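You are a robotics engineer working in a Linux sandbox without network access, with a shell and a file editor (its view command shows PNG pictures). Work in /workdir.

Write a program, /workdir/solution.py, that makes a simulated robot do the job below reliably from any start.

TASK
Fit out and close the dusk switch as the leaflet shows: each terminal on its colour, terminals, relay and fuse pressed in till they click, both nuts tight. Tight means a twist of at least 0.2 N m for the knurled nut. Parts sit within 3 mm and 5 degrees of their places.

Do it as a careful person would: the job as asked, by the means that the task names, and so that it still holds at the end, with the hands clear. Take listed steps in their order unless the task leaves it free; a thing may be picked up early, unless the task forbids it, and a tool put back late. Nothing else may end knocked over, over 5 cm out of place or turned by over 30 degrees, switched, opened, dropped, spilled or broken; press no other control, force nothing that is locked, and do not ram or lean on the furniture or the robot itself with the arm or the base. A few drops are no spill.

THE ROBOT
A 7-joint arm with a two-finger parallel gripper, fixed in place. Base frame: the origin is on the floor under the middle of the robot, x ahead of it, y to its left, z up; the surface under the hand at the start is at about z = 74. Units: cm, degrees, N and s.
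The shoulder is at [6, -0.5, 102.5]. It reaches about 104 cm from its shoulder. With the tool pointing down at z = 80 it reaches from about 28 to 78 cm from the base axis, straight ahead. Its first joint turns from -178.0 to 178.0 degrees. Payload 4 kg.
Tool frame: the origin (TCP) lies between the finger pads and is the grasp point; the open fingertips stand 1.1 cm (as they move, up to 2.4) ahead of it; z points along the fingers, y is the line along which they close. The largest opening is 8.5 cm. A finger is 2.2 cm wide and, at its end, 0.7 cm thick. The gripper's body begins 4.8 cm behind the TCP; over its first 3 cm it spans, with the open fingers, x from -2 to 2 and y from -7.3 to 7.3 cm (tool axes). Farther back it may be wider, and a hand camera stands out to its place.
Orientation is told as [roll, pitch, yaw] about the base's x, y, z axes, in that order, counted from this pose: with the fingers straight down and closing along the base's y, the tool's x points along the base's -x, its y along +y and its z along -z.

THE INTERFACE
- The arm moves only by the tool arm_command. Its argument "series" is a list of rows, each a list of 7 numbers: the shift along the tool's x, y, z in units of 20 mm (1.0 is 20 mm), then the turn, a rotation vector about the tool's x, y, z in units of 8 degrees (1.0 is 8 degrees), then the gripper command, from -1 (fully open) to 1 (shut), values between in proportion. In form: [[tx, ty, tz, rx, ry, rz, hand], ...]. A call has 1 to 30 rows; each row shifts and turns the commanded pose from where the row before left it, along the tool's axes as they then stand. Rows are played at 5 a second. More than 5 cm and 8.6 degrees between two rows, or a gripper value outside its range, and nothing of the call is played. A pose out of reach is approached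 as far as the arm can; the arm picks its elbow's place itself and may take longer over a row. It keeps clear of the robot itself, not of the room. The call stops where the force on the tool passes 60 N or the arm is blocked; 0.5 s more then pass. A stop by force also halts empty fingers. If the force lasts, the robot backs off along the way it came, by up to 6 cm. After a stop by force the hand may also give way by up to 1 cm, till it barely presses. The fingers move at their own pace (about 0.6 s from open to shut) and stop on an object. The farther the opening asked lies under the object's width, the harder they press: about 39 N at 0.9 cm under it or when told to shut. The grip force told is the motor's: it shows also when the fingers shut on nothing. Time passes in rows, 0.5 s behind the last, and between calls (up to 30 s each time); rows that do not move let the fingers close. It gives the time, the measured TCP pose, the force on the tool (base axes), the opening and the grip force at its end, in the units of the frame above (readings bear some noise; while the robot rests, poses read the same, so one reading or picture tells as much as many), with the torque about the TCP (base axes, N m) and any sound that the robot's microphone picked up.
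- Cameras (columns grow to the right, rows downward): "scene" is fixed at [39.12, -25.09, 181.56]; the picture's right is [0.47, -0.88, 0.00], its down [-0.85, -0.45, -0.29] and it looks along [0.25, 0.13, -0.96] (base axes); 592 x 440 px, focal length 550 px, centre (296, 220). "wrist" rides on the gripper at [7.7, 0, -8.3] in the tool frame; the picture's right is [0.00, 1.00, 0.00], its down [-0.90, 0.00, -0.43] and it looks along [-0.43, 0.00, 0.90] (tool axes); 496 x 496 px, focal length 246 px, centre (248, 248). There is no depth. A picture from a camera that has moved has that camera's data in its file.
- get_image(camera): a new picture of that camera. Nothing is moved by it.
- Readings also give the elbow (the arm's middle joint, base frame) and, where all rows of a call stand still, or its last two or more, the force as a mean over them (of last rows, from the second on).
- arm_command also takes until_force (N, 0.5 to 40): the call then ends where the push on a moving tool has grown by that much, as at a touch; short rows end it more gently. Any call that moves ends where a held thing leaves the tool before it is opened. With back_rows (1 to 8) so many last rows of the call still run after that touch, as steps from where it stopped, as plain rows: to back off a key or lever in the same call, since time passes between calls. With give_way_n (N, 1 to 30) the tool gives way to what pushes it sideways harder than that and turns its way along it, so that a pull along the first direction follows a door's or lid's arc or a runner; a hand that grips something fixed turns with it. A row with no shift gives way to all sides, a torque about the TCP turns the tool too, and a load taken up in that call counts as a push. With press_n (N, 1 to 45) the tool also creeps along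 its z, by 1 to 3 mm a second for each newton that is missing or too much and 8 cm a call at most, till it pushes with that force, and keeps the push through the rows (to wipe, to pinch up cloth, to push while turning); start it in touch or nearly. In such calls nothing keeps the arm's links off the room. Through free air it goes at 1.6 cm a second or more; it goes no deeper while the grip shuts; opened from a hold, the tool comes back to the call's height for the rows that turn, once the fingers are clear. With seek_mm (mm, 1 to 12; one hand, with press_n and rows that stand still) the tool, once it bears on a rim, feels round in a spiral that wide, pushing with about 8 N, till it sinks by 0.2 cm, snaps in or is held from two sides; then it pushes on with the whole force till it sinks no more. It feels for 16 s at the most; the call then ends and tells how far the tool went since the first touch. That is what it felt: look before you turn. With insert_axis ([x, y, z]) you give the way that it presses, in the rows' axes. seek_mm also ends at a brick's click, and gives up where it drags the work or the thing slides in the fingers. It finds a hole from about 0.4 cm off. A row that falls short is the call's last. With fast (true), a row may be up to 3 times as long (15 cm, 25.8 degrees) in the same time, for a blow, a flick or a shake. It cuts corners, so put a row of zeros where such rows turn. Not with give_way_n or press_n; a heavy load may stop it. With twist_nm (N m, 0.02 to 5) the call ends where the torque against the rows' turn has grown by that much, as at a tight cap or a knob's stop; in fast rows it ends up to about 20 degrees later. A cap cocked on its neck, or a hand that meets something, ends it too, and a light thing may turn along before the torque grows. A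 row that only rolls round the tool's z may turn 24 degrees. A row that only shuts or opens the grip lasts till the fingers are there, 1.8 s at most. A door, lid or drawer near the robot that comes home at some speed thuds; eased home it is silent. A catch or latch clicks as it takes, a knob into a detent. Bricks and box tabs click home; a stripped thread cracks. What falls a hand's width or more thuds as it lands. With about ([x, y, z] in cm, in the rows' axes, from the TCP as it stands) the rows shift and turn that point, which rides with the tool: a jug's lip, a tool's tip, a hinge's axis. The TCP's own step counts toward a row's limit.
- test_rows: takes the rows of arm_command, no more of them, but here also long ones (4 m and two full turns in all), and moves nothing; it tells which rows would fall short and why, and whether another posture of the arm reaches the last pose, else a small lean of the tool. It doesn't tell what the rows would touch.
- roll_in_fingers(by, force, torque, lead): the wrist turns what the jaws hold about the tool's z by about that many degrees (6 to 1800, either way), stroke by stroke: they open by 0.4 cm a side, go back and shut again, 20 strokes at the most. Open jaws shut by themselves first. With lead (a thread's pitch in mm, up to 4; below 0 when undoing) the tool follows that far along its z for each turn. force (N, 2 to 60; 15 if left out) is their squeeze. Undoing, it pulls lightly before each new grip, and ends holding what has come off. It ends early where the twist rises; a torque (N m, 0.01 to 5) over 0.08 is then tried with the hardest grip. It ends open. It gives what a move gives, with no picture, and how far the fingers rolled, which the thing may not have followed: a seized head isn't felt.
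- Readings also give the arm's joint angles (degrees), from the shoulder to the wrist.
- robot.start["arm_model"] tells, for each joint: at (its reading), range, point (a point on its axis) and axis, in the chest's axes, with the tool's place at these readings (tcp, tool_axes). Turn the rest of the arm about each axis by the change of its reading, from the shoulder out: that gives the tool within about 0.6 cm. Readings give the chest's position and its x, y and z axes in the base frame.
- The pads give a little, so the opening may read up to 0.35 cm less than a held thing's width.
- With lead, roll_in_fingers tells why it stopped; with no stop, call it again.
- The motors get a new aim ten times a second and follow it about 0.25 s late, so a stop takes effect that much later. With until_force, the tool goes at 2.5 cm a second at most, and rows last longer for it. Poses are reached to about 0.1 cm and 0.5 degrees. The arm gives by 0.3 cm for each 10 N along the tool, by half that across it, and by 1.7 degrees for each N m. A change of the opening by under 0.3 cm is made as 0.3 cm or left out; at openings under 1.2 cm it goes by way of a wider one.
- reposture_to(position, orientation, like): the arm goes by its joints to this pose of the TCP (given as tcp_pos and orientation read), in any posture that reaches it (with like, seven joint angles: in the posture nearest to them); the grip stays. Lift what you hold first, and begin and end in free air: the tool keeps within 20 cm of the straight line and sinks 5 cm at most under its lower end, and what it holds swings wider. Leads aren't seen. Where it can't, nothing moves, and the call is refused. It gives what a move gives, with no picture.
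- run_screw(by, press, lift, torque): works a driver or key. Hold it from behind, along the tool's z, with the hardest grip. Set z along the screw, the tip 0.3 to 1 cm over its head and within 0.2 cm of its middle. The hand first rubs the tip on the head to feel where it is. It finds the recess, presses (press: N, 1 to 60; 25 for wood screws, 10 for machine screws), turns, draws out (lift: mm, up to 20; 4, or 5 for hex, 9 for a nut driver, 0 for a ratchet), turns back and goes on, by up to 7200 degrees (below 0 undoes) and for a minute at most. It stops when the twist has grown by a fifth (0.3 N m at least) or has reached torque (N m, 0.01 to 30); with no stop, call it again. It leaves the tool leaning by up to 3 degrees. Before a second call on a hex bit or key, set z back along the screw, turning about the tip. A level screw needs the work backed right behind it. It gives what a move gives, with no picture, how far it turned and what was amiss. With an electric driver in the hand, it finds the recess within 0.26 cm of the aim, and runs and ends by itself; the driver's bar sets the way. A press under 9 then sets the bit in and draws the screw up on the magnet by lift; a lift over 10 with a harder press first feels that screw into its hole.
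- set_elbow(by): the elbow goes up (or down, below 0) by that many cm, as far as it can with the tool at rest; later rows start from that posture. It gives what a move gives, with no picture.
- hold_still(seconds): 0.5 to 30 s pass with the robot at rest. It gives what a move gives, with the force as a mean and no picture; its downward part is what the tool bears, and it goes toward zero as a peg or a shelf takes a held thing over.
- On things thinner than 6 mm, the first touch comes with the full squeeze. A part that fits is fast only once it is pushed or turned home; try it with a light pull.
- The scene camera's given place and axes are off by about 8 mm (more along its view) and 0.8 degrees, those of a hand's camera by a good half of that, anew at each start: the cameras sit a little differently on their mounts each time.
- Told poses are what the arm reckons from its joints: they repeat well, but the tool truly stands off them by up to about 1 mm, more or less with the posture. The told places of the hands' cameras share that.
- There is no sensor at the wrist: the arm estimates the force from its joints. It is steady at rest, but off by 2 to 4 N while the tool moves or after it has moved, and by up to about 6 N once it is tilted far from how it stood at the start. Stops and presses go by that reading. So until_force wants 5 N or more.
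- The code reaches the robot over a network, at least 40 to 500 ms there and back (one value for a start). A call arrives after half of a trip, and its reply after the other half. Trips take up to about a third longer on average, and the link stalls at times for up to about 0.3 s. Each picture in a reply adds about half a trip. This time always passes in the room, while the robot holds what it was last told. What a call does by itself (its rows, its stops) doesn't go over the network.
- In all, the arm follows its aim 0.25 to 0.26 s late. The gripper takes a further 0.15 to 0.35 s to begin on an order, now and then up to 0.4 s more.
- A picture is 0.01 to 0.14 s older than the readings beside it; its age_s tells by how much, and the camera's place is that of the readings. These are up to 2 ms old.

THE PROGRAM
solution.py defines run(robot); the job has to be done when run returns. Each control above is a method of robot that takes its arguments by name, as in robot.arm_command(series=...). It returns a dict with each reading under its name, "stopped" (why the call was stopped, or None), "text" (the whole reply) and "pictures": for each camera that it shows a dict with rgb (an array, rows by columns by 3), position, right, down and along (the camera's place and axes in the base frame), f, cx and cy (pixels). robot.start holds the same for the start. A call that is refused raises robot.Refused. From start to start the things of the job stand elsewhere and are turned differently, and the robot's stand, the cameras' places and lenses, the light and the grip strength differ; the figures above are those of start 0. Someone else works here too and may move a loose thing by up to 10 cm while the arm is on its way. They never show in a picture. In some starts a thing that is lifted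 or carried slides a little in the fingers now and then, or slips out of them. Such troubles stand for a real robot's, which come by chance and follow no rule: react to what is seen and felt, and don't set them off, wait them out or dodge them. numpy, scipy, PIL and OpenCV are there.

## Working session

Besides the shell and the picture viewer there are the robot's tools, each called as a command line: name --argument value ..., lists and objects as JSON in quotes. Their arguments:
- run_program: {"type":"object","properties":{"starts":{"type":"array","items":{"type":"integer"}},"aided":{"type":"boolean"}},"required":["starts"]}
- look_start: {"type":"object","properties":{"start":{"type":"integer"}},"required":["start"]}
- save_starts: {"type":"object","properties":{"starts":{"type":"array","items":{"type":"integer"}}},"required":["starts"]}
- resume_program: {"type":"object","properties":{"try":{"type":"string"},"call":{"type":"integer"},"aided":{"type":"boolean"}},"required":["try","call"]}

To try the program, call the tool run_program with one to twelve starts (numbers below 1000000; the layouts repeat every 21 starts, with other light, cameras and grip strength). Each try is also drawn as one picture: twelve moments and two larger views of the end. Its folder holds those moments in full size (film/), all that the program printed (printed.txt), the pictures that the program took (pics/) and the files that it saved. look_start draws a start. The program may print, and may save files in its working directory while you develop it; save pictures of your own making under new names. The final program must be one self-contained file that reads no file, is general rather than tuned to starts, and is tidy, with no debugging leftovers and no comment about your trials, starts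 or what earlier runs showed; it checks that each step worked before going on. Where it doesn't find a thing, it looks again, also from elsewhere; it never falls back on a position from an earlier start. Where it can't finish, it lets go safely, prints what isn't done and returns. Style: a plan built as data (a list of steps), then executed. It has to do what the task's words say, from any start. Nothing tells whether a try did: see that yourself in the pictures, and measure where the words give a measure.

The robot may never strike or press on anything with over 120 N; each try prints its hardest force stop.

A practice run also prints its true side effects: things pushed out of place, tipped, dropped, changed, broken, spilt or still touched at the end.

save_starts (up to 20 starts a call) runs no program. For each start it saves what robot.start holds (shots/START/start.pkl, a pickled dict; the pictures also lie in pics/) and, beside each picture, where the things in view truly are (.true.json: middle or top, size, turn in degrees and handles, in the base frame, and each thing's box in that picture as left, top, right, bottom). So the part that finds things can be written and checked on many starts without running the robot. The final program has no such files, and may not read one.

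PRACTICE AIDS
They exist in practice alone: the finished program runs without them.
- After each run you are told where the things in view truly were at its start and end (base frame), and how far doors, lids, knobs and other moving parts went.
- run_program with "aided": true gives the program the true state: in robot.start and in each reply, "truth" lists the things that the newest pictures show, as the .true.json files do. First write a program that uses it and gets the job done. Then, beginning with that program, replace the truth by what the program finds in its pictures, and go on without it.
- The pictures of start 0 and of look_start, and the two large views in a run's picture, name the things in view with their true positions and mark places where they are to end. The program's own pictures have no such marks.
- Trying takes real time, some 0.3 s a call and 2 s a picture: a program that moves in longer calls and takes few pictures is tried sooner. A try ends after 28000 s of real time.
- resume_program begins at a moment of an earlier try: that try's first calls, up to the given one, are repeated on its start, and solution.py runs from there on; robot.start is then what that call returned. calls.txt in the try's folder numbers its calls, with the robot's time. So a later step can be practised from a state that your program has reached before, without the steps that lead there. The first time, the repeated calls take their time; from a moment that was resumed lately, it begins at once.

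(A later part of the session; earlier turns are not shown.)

```bash
cd /workdir; cat dev/trace.py dev/x1.py dev/build.py dev/ed.py dev/p.sh dev/tplan.py dev/tplan2.py dev/env.py dev/near.py; ls runs shots
```

```text
# dev tracing
import pickle,time,base64,zlib
np.set_printoptions(precision=2,suppress=True,linewidth=200)
KNOWN={'stops so far','hardest press of base, trunk or arm so far','clock','tcp_pos','orientation','wrist_force','mean force','moment','gripper_width','finger_force','joint angles','elbow',"joints allow a turn about the tool's z of",'chest position','chest axes'}
class Spy:
    def __init__(s,robot,n=0):
        s.r=robot; s.n=n; s.start=robot.start; s.Refused=robot.Refused; s.verbose=False; s.truth=None
    def __getattr__(s,k):
        def f(**a):
            try: r=getattr(s.r,k)(**a)
            except s.Refused as e:
                print(' REFUSED',k,e,'from',np.round(s.last['joint angles']),np.round(s.last['tcp_pos']),'to',np.round(a.get('like',0)),np.round(a.get('position',0))); raise
            s.n+=1; s.last=r
            if r.get('truth'): s.truth=r['truth']
            odd=[l for l in r['text'].split('\n') if l.strip() and l.split(':')[0] not in KNOWN]
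            if (s.verbose or odd) and k!='get_image':
                print(f" #{s.n} {k[:4]}",{q:v for q,v in a.items() if q not in('series','like','position','orientation','insert_axis')} or '',np.array(r['tcp_pos']),'F',np.round(r['wrist_force']),'w',r['gripper_width'],' / '.join(odd).split('; the commanded')[0][:200] if len(odd)==1 else ' / '.join(o[:170] for o in odd))
            return r
        return f
def overlay(view,items,centre,s=3,half=70):
    c=view.pixels(np.array(centre,float)); A=np.array([[s,0,(half-c[0])*s],[0,s,(half-c[1])*s]])
    im=cv2.warpAffine(np.clip(view.rgb*(0.7+0.3*view.free[...,None]),0,255).astype('u1'),A,(int(2*half*s),int(2*half*s)),flags=cv2.INTER_CUBIC)
    for (sh,T),col in zip(items,[(255,0,255),(0,255,255)]):
        for u in view.pixels(apply(T,sh.seen_from(apply(inv(T),view.eye))[0]))@A[:,:2].T+A[:,2]: cv2.circle(im,tuple(np.round(np.clip(u,-1e4,1e4)).astype(int)),1,col,-1)
    return im
def true_near(spy,p,word):
    c=[x for x in spy.truth or [] if word in x['name']]
    x=min(c,key=lambda x:np.linalg.norm(p-x['centre']),default=None)
    return f"true{np.array(x['centre'])-p} tilt{x['tilt']}" if x else ''
def wrap(cls,name,after=None,before=None):
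    f=getattr(cls,name)
    def g(self,*a,**k):
        b=before(self,*a,**k) if before else None
        r=f(self,*a,**k)
        if after: after(self,r,b,*a,**k)
        return r
    setattr(cls,name,g)
def keep_view(self,r,b): self.last=r
wrap(Arm,'picture',keep_view)
def after_sight(self,r,b,part,host):
    a=self.arm; T=a.tool@a.load.pose; sp=a.robot; v=a.last
    d=a.load.pose@inv(b[0]); m=f"#{sp.n} sight {part.name} d{(a.load.pose-b[0])[:3,3]} ry{np.degrees(Rotation.from_matrix(d[:3,:3]).as_rotvec()[1]):.1f} e{edge_support(part.kind.shape,T,[v]):.2f} {true_near(sp,apply(T,part.kind.shape.middle),part.name.split()[-1])}/{lean(T):.0f}"
    it=[(part.kind.shape,T)]
    if host:
        h=self.world.things[host]; it.append((h.shape,h.pose)); m+=f" host d{(h.pose-b[1])[:3,3]} {heading(h.pose[:3,0])-heading(b[1][:3,0]):.1f}"
    print(m); cv2.imwrite(f'ov_{sp.n:04d}.png',overlay(v,it,T[:3,3],*((3,70) if part.name!='lid' else (1.2,175)))[...,::-1])
    pickle.dump(dict(told=v.told,seat=v.camera.seat,grey=v.camera.grey,rgb=v.rgb.astype('u1'),tool=v.tool,opening=a.opening,f=v.f,centre=v.centre,before=b[0],after=a.load.pose,part=part.name,host=host,world={k:t.pose for k,t in self.world.things.items()},truth=sp.truth),open(f'sight_{sp.n:04d}.pkl','wb'))
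wrap(Hand,'sight',after_sight,lambda self,part,host:(self.arm.load.pose.copy(),self.world.things[host].pose.copy() if host else None))
def after_plan(self,m,b,part,seats):
    T=self.world.things[part.name].pose
    print(f"plan {part.name} at{T[:3,3]} lean{lean(T):.0f} w{m.width:.1f}/{m.opening:.1f}/{m.release:.1f} tilt {lean(T@m.grasp@DOWN):.0f}>{lean(m.goal@m.grasp@DOWN):.0f} goal{m.goal[:3,3]} lean{lean(m.goal):.0f}",'FINAL'*m.final,'%.0fs'%(time.process_time()-b))
wrap(Planner,'next_move',after_plan,lambda *a:time.process_time())
def save(job,tag):
    a=job.arm; n=a.robot.n
    pickle.dump(dict(n=n,world={k:t.pose for k,t in job.world.things.items()},seat=a.camera.seat,grey=a.camera.grey,asked=a.asked,load=a.load and (a.load.name,a.load.pose),fitted=job.scout.fitted,bays=job.scout.bays,start={k:v for k,v in job.first.items() if k not in('pictures','truth','text')}),open(f'state_{n}.pkl','wb'))
    print(f'== {tag} #{n} clock {a.reading["clock"]:.0f} cpu {time.process_time():.0f}')
ALL={'case':CASE,'leaflet':LEAFLET,**BOARDS,**{k:p.kind.shape for k,p in PARTS.items()}}
def make(robot,state=None):
    spy=Spy(robot)
    if state:
        st=pickle.loads(zlib.decompress(base64.b64decode(state))); spy.start=st['start']; spy.n=st['n']
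    job=Job(spy); job.first=spy.start
    if state:
        a=job.arm; a.reading=robot.start if 'tcp_pos' in robot.start else a.reading
        for k,T in st['world'].items(): job.world.put(k,ALL[k],T)
        job.world.middle=st['world']['case'][:3,3]
        a.camera.seat,a.camera.grey,a.asked=st['seat'],st['grey'],st['asked']; job.scout.fitted,job.scout.bays=dict(st['fitted']),st['bays']
        if st['load']: a.load=Thing(st['load'][0],ALL[st['load'][0]],st['load'][1])
    return job

def after_inspect(self,r,b,part):
    t=self.world.things.get(part.name); sp=self.arm.robot
    if t is None: print(f'#{sp.n} inspect {part.name} GONE from {b[:3,3]}'); return
    c=self.world.things['case'].pose; loc=(inv(c)@t.pose)[:3,3]
    m=refit(part.kind,part.colour,t.pose,t.views,self.world,[part.name],(0,)*6)[0]
    print(f"#{sp.n} inspect {part.name} m{m:.2f}/{len(t.views)} d{(t.pose-b)[:3,3]} lean{lean(t.pose):.1f}",f'incase{loc} yaw{heading((inv(c)@t.pose)[:3,0]):.1f}' if np.abs(loc[:2]).max()<8 else '',true_near(sp,apply(t.pose,part.kind.shape.middle),part.name.split()[-1]))
    cv2.imwrite(f'in_{sp.n:04d}.png',np.hstack([overlay(v,[(t.shape,t.pose)],t.pose[:3,3],*((2.5,45) if part.name!='lid' else (1,150))) for v in t.views[:4]])[...,::-1])
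wrap(Scout,'inspect',after_inspect,lambda self,part:self.world.things[part.name].pose.copy())
def run(robot):
    job=make(robot,STATE); a=job.arm; sp=a.robot
    def loud(on): return lambda self,*x,**k:setattr(sp,'verbose',on)
    def after_align(self,r,b,part,move,host,h): sp.verbose=bool(host); sp.ref=r[:3,3]; sp.verbose and print('  goal tool',r[:3,3])
    wrap(Hand,'align',after_align,loud(False)); wrap(Hand,'let_go',loud(False)); wrap(Hand,'recover',None,loud(False))
    wrap(Hand,'press',loud(False),loud(True))
    def ch(self,part,move):
        if not -.15<a.opening-move.width<.15: print('  hold',a.opening,move.width,a.reading['finger_force'])
    wrap(Hand,'check_hold',None,ch)
    wrap(Job,'screw_on',None,loud(True))
    wrap(Job,'do',lambda self,r,b,step:save(job,step.part.name))
    if not STATE:
        a.go_home(); job.persist(job.scout.survey); print(job.scout.bays,[p.name for p in job.scout.missing()]); save(job,'survey')
    for step in make_plan(job.scout.bays):
        if (not ONLY or step.part.name.split()[-1] in ONLY) and step.part.name not in job.scout.fitted and not job.persist(functools.partial(job.do,step)): print('GAVE UP',step.part.name); break
    job.withdraw(); print('fitted',len(job.scout.fitted),'calls',sp.n,'clock',a.reading['clock'],'cpu',time.process_time())
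import glob,sys,base64,zlib
def source(extra=()):
    return '\n\n'.join(open(f).read() for f in sorted(glob.glob('/workdir/src/*.py'))+list(extra))
if __name__=='__main__':
    st=[a for a in sys.argv[1:] if a.endswith('.pkl')]; ex=[a for a in sys.argv[1:] if a.endswith('.py')]
    s=source(ex)
    if ex: s+='\nSTATE=%r\n'%(base64.b64encode(zlib.compress(open(st[0],'rb').read())).decode() if st else None)
    if ex: s+='ONLY=%r\n'%[a for a in sys.argv[1:] if '.' not in a]
    open('/workdir/solution.py','w').write(s)
def sub(p,*pairs):
    p='/workdir/'+p; s=open(p).read()
    for a,b in zip(pairs[::2],pairs[1::2]):
        assert s.count(a)==1,(p,a,s.count(a)); s=s.replace(a,b)
    open(p,'w').write(s)
def between(p,a,b,new):
    p='/workdir/'+p; s=open(p).read(); assert s.count(a)==1,(a,s.count(a)); i=s.index(a); j=s.index(b,i+1) if b else len(s)
    open(p,'w').write(s[:i]+new+s[j:])
#!/bin/bash
# p.sh RUN [from-pattern] : compact log
f=$(ls -d /workdir/runs/$1*| head -1)/printed.txt
sed -n "/${2:-.}/,\$p" $f | sed -e 's/ it found no way there; nothing moved//; s/stopped in row [0-9]*: the force on the tool changed by as much as was asked/TOUCH/; s/; the commanded pose is now the meas[a-z ]*//; s/the tool went since the first touch/went/; s/  */ /g; s/\[ /[/g; s/ \]/]/g; s/ terminal/T/g' | cut -c1-${W:-200}
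from env import *
out=pickle.load(open('loc.pkl','rb')); start=pickle.load(open('/workdir/shots/0/start.pkl','rb'))
SEATS={s.part.name:s.seat for s in make_plan(dict(zip(('yellow','black','red'),BAYS_X)))} or {'relay':shift(3,1.5,4.18),'fuse':shift(3,-2.2,3.88),'first grommet':shift(6.8,0,2.95),'second grommet':shift(-6.8,0,2.95),'lid':shift(0,0,4),'first nut':shift(0,5.6,7.75),'second nut':shift(0,-5.6,7.75)}
class A: pass
for d in RUNS:
    if len(sys.argv)>1 and d.split('start')[1] not in sys.argv[1].split(','): continue
    L,tr,cam,w=setup(d); a=A(); a.world=w; a.kinematics=Kinematics(start,w); pl=Planner(a)
    for (r,tag),(col,m,T) in out.items():
        if r==d and m>.8:
            p=[p for p in PARTS.values() if p.kind is NAMES[tag[0]][0] and p.colour==col and p.name not in w.things]
            if p: w.put(p[0].name,p[0].kind.shape,T)
    msg=[]
    for n,seat in SEATS.items():
        if n not in w.things: continue
        p=PARTS[n]; seat=w.things['case'].pose@seat; m=n.split()[-1][:4]+':'; t0=time.time()
        for i in range(5):
            T=w.things[n].pose
            try: mv=pl.next_move(p,[seat@t for t in p.kind.twins])
            except Trouble: m+='FAIL'; break
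            m+='P'*mv.pinch+'%d>%d%s'%(round(lean(T@mv.grasp@DOWN)),round(lean(mv.goal@mv.grasp@DOWN)),{1.2:'',.9:'!',.6:'!!',.4:'!!!'}[round(mv.opening-mv.width,1)]+{1.2:'',.9:'?',.6:'??',.4:'???'}[round(mv.release-mv.width,1)])+(',' if not mv.final else ''); w.put(n,p.kind.shape,laid_level(p.kind,mv.goal,w) if mv.pinch else mv.goal)
            if mv.final: break
        w.put(n,p.kind.shape,seat); msg.append(m+('(%ds)'%(time.time()-t0) if time.time()-t0>4 else ''))
    print(d.split('start')[1],*msg)
from env import *
out=pickle.load(open('loc.pkl','rb')); start=pickle.load(open('/workdir/shots/0/start.pkl','rb'))
SEATS={s.part.name:s.seat for s in make_plan(dict(zip(('yellow','black','red'),BAYS_X)))}
class A: pass
def world(s,upto):
    d=[d for d in RUNS if d.endswith('start%d'%s)][0]
    L,tr,cam,w=setup(d); a=A(); a.world=w; a.kinematics=Kinematics(start,w); pl=Planner(a)
    for (r,tag),(col,m,T) in out.items():
        if r==d and m>.8:
            p=[p for p in PARTS.values() if p.kind is NAMES[tag[0]][0] and p.colour==col and p.name not in w.things]
            if p: w.put(p[0].name,p[0].kind.shape,T)
    for n,seat in SEATS.items():
        if n==upto: break
        w.put(n,PARTS[n].kind.shape,w.things['case'].pose@seat)
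    return w,pl,[w.things['case'].pose@SEATS[upto]@t for t in PARTS[upto].kind.twins]
if __name__=='__main__':
  for s,n in [(1,'fuse'),(4,'fuse'),(6,'fuse'),(3,'relay'),(9,'relay'),(4,'second grommet'),(6,'second grommet'),(8,'second grommet'),(9,'second grommet'),(12,'second grommet'),(5,'first nut'),(13,'yellow terminal')]:
    w,pl,seats=world(s,n); p=PARTS[n]; T=w.things[n].pose; g=p.kind.grasps
    c=pl.candidates(p,T,T,False); e=[pl.kinematics.effort(T@g.tools[i],hover_over(T@g.tools[i])) for i in c[::5]]
    ok=[i for i,x in zip(c[::5],e) if x<2.5]
    print(s,n,T[:3,3],'up',T[2,:3],'cand',len(c)//5,'reach',len(ok),'fits',[sum(pl.hand_fits(p,T@g.tools[i],g.widths[i],m) for i in ok) for m in MARGINS],'seat',[any(pl.transfer(p,x,[x],m,m,final=True) for x in seats[:2]) for m in MARGINS],
      'stand->seat',[sum(pl.transfer(p,x,seats,m,MARGINS[-1],final=True) is not None for x in pl.stands(p)[:12]) for m in MARGINS[::2]], 'case yaw %.0f'%heading(w.things['case'].pose[:3,0]),seats[0][:2,3])
import sys,pickle,glob,json,time,os; sys.path.insert(0,'/workdir/dev')
import build; open('/tmp/sol_dev.py','w').write(build.source()); sys.path.insert(0,'/tmp')
sys.dont_write_bytecode=True
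from sol_dev import *
import sol_dev as S
from mont import mont
np.set_printoptions(precision=2,suppress=True,linewidth=170)
def draw(view,items,s=3,half=60,centre=None):
    c=view.pixels(items[0][1][:3,3] if centre is None else np.array(centre,float))
    A=np.array([[s,0,(half-c[0])*s],[0,s,(half-c[1])*s]])
    im=cv2.warpAffine(np.clip(view.rgb*(0.75+0.25*view.free[...,None]),0,255).astype('u1'),A,(int(2*half*s),int(2*half*s)),flags=cv2.INTER_CUBIC)
    for sh,T in items:
        P,_=sh.seen_from(apply(inv(T),view.eye))
        for u in view.pixels(apply(T,P))@A[:,:2].T+A[:,2]:
            cv2.circle(im,tuple(np.round(np.clip(u,-1e4,1e4)).astype(int)),0 if s<4 else 1,(255,0,255),-1)
    return im
def loadrun(d,cam=None):
    log,truth=pickle.load(open(d+'/log.pkl','rb')); cam=cam or Camera()
    F=sorted(glob.glob(d+'/pics/*wrist.png'))[1:]; assert len(F)==len(log),(len(F),len(log))
    class Lazy(dict):
        def __missing__(s,k):
            p=json.load(open(s['f'][:-4]+'.json')); p['rgb']=cv2.imread(s['f'])[...,::-1].copy()
            s['v']=View(p,cam,s['tool'],s['opening']); return s['v']
    return [Lazy(l,f=f) for l,f in zip(log,F)],truth,cam
RUNS=sorted(glob.glob('/workdir/runs/00[56]_start*'),key=lambda d:int(d.split('start')[1]))
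SHAPES={'case':CASE,'leaflet':LEAFLET,'lid':LID,'electrics board':ELECTRICS_BOARD,'closing board':CLOSING_BOARD}
def setup(d):
    L,tr,cam=loadrun(d); seat,grey,P=pickle.load(open('/workdir/dev/big.pkl','rb'))[d]; cam.seat,cam.grey=seat,grey
    w=World()
    for k,T in P.items(): w.put(k,SHAPES[k],T)
    w.middle=P['case'][:3,3]
    return L,tr,cam,w
NAMES={'rail terminal':(TERMINAL_KIND,['red','yellow','black']),'plug-in relay':(RELAY_KIND,['blue']),'plug-in fuse':(FUSE_KIND,['green']),'slide-in grommet':(GROMMET_KIND,['black']),'knurled nut':(NUT_KIND,['yellow'])}

def pic(f,cam,opening=2.4):
    p=json.load(open(f[:-4]+'.json')); p['rgb']=cv2.imread(f)[...,::-1].copy()
    T=pose(Rotation.from_matrix(np.array([p['right'],p['down'],p['along']]).T).as_matrix(),p['position'])
    return View(p,cam,T@inv(CAMERA_IN_TOOL),opening)
def state(f):
    st=pickle.load(open(f,'rb')); cam=Camera(); cam.seat,cam.grey=st['seat'],st['grey']; w=World()
    for k,T in st['world'].items(): w.put(k,{**SHAPES,**{k:p.kind.shape for k,p in PARTS.items()}}[k],T)
    w.middle=st['world']['case'][:3,3]; return st,cam,w
# near.py RUN call1 call2 ... : montage of the wrist pictures taken at/after those call numbers
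import sys,glob,json; from mont import mont
d=glob.glob('/workdir/runs/'+sys.argv[1]+'*')[0]; C=[l.split() for l in open(d+'/calls.txt') if l[0].isdigit()]
F=sorted(glob.glob(d+'/pics/*wrist.png'),key=lambda f:int(f.split('/')[-1].split('_')[0])); G=[int(c[0]) for c in C if c[3]=='get_image']
M=dict(zip(G[::-1],F[::-1])); out=[M[min(g for g in M if g>=int(a))] for a in sys.argv[2:]]; print(out)
mont(out,'/tmp/m.png',4,0.75 if len(out)>2 else 1.2,(0,0,496,410))
runs:
002_start7
003_start7
004_start7
004_start8
005_start0
005_start5
006_start1
006_start12
006_start13
006_start16
006_start19
006_start3
006_start4
006_start6
006_start8
006_start9
007_start0
008_start0
009_start0
010_start0
011_start0
012_start0
013_start0
014_start0
015_start0
016_start0
017_start0
018_start0

shots:
0
1
10
11
12
13
14
15
16
17
18
19
2
3
4
5
6
7
8
9
```

View /workdir/start0/pics/000_scene.png

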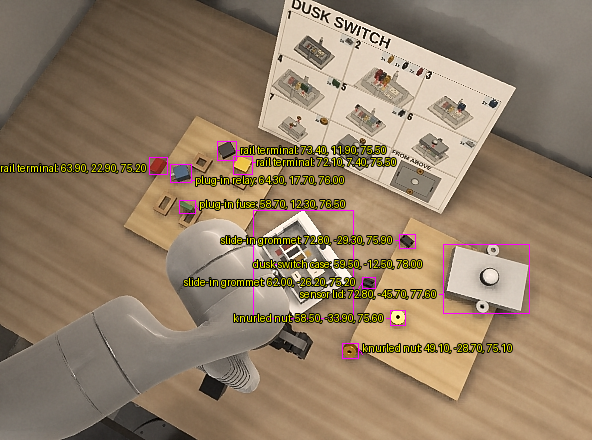

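```bash
cd /workdir; W=260 dev/p.sh 018 "plan first nut" | head -70; ls runs/018_start0 | head -30; cat runs/018_start0/*.txt | tail -5
```

```text
plan first nut at[48.92 -28.61 75.29] lean42 w2.6/3.8/3.8 tilt 42>0 goal[64.38 -15.01 81.83] lean0 FINAL 0s
#266 sight first nut d[0.02 -0. 0.] ry0.1 e0.68 true[-0.04 -0.06 -0.] tilt42/42
#272 sight first nut d[-0.01 -0.01 0.] ry0.5 e0.73 true[0.02 -0.03 -0.06] tilt1/1 host d[-0.02 -0.08 -0.01] 0.1
#278 sight first nut d[-0.03 -0.01 -0.] ry0.2 e0.80 true[-0.01 -0.04 -0.03] tilt1/0 host d[0. -0. -0.] -0.0
#281 sight first nut d[0.03 -0. 0.] ry0.1 e0.74 true[0.01 -0.09 -0.02] tilt1/0 host d[-0. -0. -0.01] -0.0
 goal tool [64.4 -15.1 83.75]
 #286 arm_ {'until_force': 8} [64.45 -15.11 84.55] F [-1. 1. 0.] w 2.52 TOUCH
 #287 roll {'by': 1800, 'force': 15, 'torque': 0.35, 'lead': 1.0} [64.44 -15.14 84.24] F [-1. 2. -1.] w 3.84 fingers rolled: 940.0 / strokes: 6
 #288 roll {'by': 1800, 'force': 15, 'torque': 0.35, 'lead': 1.0} [64.42 -15.14 83.94] F [-1. 2. -1.] w 3.84 fingers rolled: 890.0 / strokes: 6
 #289 roll {'by': 1800, 'force': 15, 'torque': 0.35, 'lead': 1.0} [64.47 -15.16 83.9] F [0. 2. -2.] w 3.84 fingers rolled: 361.0 / strokes: 5 / stopped: the twist at the wrist rose to the torque asked for
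 #290 roll {'by': 1800, 'force': 15, 'torque': 0.35, 'lead': 1.0} [64.46 -15.17 83.91] F [2. 2. -1.] w 3.84 fingers rolled: 1.0 / strokes: 2 / stopped: the twist at the wrist rose to the torque asked for
 #291 arm_ [64.46 -15.17 83.91] F [2. 2. -1.] w 3.84 
 #292 arm_ [64.5 -15.16 89.45] F [0. 2. -1.] w 3.84 
#299 inspect first nut m0.92/2 d[-0.04 0.07 -0.18] lean0.0 incase[-0.03 5.64 7.73] yaw-47.8 true[-0.01 -0.12 -0.04] tilt0
== first nut #299 clock 807 cpu 6
#306 inspect second nut m1.11/2 d[-0.03 0.03 -0.01] lean0.0 true[-0.01 -0.11 -0.04] tilt0
plan second nut at[58.51 -33.79 75.89] lean0 w2.6/3.8/3.8 tilt 0>0 goal[54.48 -9.83 81.81] lean0 FINAL 0s
#320 sight second nut d[-0.05 -0. -0.] ry0.2 e0.69 true[0.08 -0.09 0.02] tilt0/0
#325 sight second nut d[0.08 -0.01 0.] ry0.2 e0.76 true[0.05 -0.04 -0.03] tilt0/0 host d[-0.02 -0.06 0.01] -0.3
#331 sight second nut d[0. 0.01 0.] ry0.3 e0.77 true[0.04 -0.1 0.04] tilt0/1 host d[0.02 -0.02 0.] 0.0
#335 sight second nut d[-0.02 -0. -0.] ry-0.1 e0.76 true[0.01 -0.07 0.] tilt1/0 host d[0. 0.02 0.01] 0.0
#341 sight second nut d[0.01 -0.01 0.] ry0.1 e0.78 true[0.08 -0.07 0.06] tilt1/0 host d[-0.02 0.01 0.01] -0.0
 goal tool [54.47 -9.91 83.66]
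 #346 arm_ {'until_force': 8} [54.48 -9.87 84.21] F [0. 1. 1.] w 2.56 TOUCH
 #347 roll {'by': 1800, 'force': 15, 'torque': 0.35, 'lead': 1.0} [54.49 -9.88 83.89] F [1. 3. -1.] w 3.84 fingers rolled: 1000.0 / strokes: 6
 #348 roll {'by': 1800, 'force': 15, 'torque': 0.35, 'lead': 1.0} [54.49 -9.91 83.77] F [-0. 2. -1.] w 3.84 fingers rolled: 720.0 / strokes: 5
 #349 roll {'by': 1800, 'force': 15, 'torque': 0.35, 'lead': 1.0} [54.42 -9.9 83.63] F [1. 3. -2.] w 3.84 fingers rolled: 459.0 / strokes: 7 / stopped: the twist at the wrist rose to the torque asked for
 #350 roll {'by': 1800, 'force': 15, 'torque': 0.35, 'lead': 1.0} [54.4 -9.89 83.62] F [1. 3. -2.] w 3.84 fingers rolled: 1.0 / strokes: 2 / stopped: the twist at the wrist rose to the torque asked for
 #351 arm_ [54.4 -9.89 83.62] F [1. 3. -2.] w 3.84 
 #352 arm_ [54.41 -9.85 89.16] F [-1. 3. -2.] w 3.84 
#358 inspect second nut m0.96/2 d[0.07 0.1 -0.09] lean0.0 incase[-0.02 -5.63 7.62] yaw153.8 true[0.05 -0.08 0.04] tilt0
== second nut #358 clock 1093 cpu 8
fitted 3 calls 361 clock 1099.0 cpu 7.573380739
calls.txt
film
film.png
in_0138.png
in_0169.png
in_0175.png
in_0207.png
in_0213.png
in_0245.png
in_0252.png
in_0299.png
in_0306.png
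in_0358.png
ov_0186.png
ov_0224.png
ov_0229.png
ov_0233.png
ov_0266.png
ov_0272.png
ov_0278.png
ov_0281.png
ov_0320.png
ov_0325.png
ov_0331.png
ov_0335.png
ov_0341.png
pics
printed.txt
sight_0186.pkl
sight_0224.pkl
 #351 arm_  [54.4  -9.89 83.62] F [ 1.  3. -2.] w 3.84 
 #352 arm_  [54.41 -9.85 89.16] F [-1.  3. -2.] w 3.84 
#358 inspect second nut m0.96/2 d[ 0.07  0.1  -0.09] lean0.0 incase[-0.02 -5.63  7.62] yaw153.8 true[ 0.05 -0.08  0.04] tilt0
== second nut #358 clock 1093 cpu 8
fitted 3 calls 361 clock 1099.0 cpu 7.573380739
```

```bash
cd /workdir; cat runs/*/printed.txt | grep -o "stopped[^/;]*" | sed 's/[0-9.]\+/N/g' | sort | uniq -c | sort -rn | head -20; grep -h "left the tool" -B3 runs/01[4-8]*/printed.txt | cut -c1-220 | head -50
```

```text
     69 stopped: the arm was blocked (hand on something outside)
     40 stopped: the force on the tool passed its limit at N N (the readings are from after the stop)
     10 stopped in row N: the force on the tool changed by as much as was asked
      7 stopped: the arm was blocked
      6 stopped: the held thing left the tool
      4 stopped: the twist at the wrist rose to the torque asked for
      3 stopped in row N: it sank and bears again, or is held from two sides
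      2 stopped', 'text', 'clock', 'tcp_pos', 'orientation', 'wrist_force', 'mean force', 'moment', 'gripper_width', 'finger_force', 'joint angles', 'elbow', "joints allow a turn about the tool's z of", 'chest position', 'chest axes', 'truth', 'pictures']
      2 stopped in row N: the held thing left the tool
      1 stopped']}")
      1 stopped', 'text', 'clock', 'tcp_pos', 'orientation', 'wrist_force', 'moment', 'gripper_width', 'finger_force', 'joint angles', 'elbow', "joints allow a turn about the tool's z of", 'chest position', 'chest axes', 'truth', 'pictures']) dict_keys([])
 REFUSED reposture_to it found no way there; nothing moved from [ 38.   1.  27. 127. -33.  50. -84.] [32. 19. 97.] to [-17.  63. -22.  97. -35.  67. 148.] [40. 22. 81.]
 REFUSED reposture_to it found no way there; nothing moved from [ 38.   1.  27. 127. -33.  50. -84.] [32. 19. 97.] to [-19.  54. -24. 102. -36.  71. 145.] [38. 21. 88.]
 REFUSED reposture_to it found no way there; nothing moved from [ 38.   1.  27. 127. -33.  50. -84.] [32. 19. 97.] to [-26.  41. -25. 111. -36.  76. 145.] [33. 18. 95.]
 #373 repo  [37.8  15.09 99.48] F [-0.  2. -1.] w 1.6 heard: thud / stopped: the held thing left the tool; the commanded pose is now the measured one
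Trouble: the arm didn't arrive: the held thing left the tool; the commanded pose is now the measured one
--
#509 inspect fuse m1.09/2 d[-0.02  0.03 -0.06] lean0.0  true[ 0.04 -0.01  0.09] tilt0
plan fuse at[58.66 12.31 76.92] lean0 w2.9/4.1/4.1 tilt 0>0 goal[ 56.11 -13.98  77.91] lean0 FINAL 1s
#523 sight fuse d[-0.09 -0.   -0.  ] ry0.7 e0.58 true[-0.01 -0.03  0.1 ] tilt1/1
 #524 repo  [ 54.3  -12.02  92.71] F [ 1.  1. -0.] w 1.88 stopped: the held thing left the tool
Trouble: the arm didn't arrive: the held thing left the tool; the commanded pose is now the measured one
--
#515 inspect fuse m1.01/4 d[0.5  0.06 0.03] lean0.0  true[ 0.02 -0.04  0.  ] tilt0
plan fuse at[59.18 12.34 77.01] lean0 w2.9/4.1/4.1 tilt 0>0 goal[ 56.11 -13.98  77.91] lean0 FINAL 1s
 #524 arm_  [59.81 12.36 81.11] F [-1.  2. -1.] w 1.88 stopped in row 4: the held thing left the tool
--
== fuse #606 clock 1068 cpu 6
#612 inspect first grommet m0.96/2 d[ 0.07 -0.03  0.06] lean0.0  true[-0.04 -0.1  -0.06] tilt0
plan first grommet at[ 72.84 -29.2   75.96] lean0 w2.4/3.6/3.6 tilt 5>5 goal[39.   23.63 74.98] lean0  1s
 #625 repo  [ 73.5  -15.98  83.15] F [ 2.  4. -1.] w 1.4 stopped: the held thing left the tool
Trouble: the arm didn't arrive: the held thing left the tool; the commanded pose is now the measured one
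--
#839 inspect lid m1.13/2 d[-0.03  0.02  0.01] lean0.0  true[-0.03 -0.1   0.04] tilt0
plan lid at[ 72.83 -45.6   74.86] lean0 w2.9/4.1/4.1 tilt 30>30 goal[33.   23.63 74.  ] lean0  0s
Trouble: the lid isn't held as it should be
 #851 arm_  [ 71.86 -45.01  88.04] F [-0.  5. -2.] w 1.92 stopped in row 8: the held thing left the tool
--
plan lid at[ 72.8  -45.6   74.88] lean0 w2.9/4.1/4.1 tilt 30>30 goal[33.   23.58 74.  ] lean0  0s
  hold 3.21 2.9 38.5
  hold 3.21 2.9 38.9
 #149 repo  [33.43 24.52 85.35] F [ 1.  2. -2.] w 1.88 stopped: the held thing left the tool
Trouble: the arm didn't arrive: the held thing left the tool; the commanded pose is now the measured one
--
  hold 3.21 2.9 38.8
  hold 3.21 2.9 38.8
#186 sight lid d[-0.06  0.03 -0.01] ry-0.0 e0.68 true[ 0.   -0.08  0.11] tilt0/0
 #187 repo  [41.29 20.27 87.17] F [-0.  3. -0.] w 1.88 stopped: the held thing left the tool
Trouble: the arm didn't arrive: the held thing left the tool; the commanded pose is now the measured one
```

```bash
cd /workdir/dev; ls ../runs/017_start0/pics | wc -l; python3 near.py 017 $(grep -o "^#[0-9]* inspect .* grommet.*incase" ../runs/017_start0/printed.txt | head -1 | sed 's/#\([0-9]*\).*/\1/' | awk '{print $1-4, $1}')
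```

```text
172
['/workdir/runs/017_start0/pics/762_wrist.png', '/workdir/runs/017_start0/pics/766_wrist.png']
```

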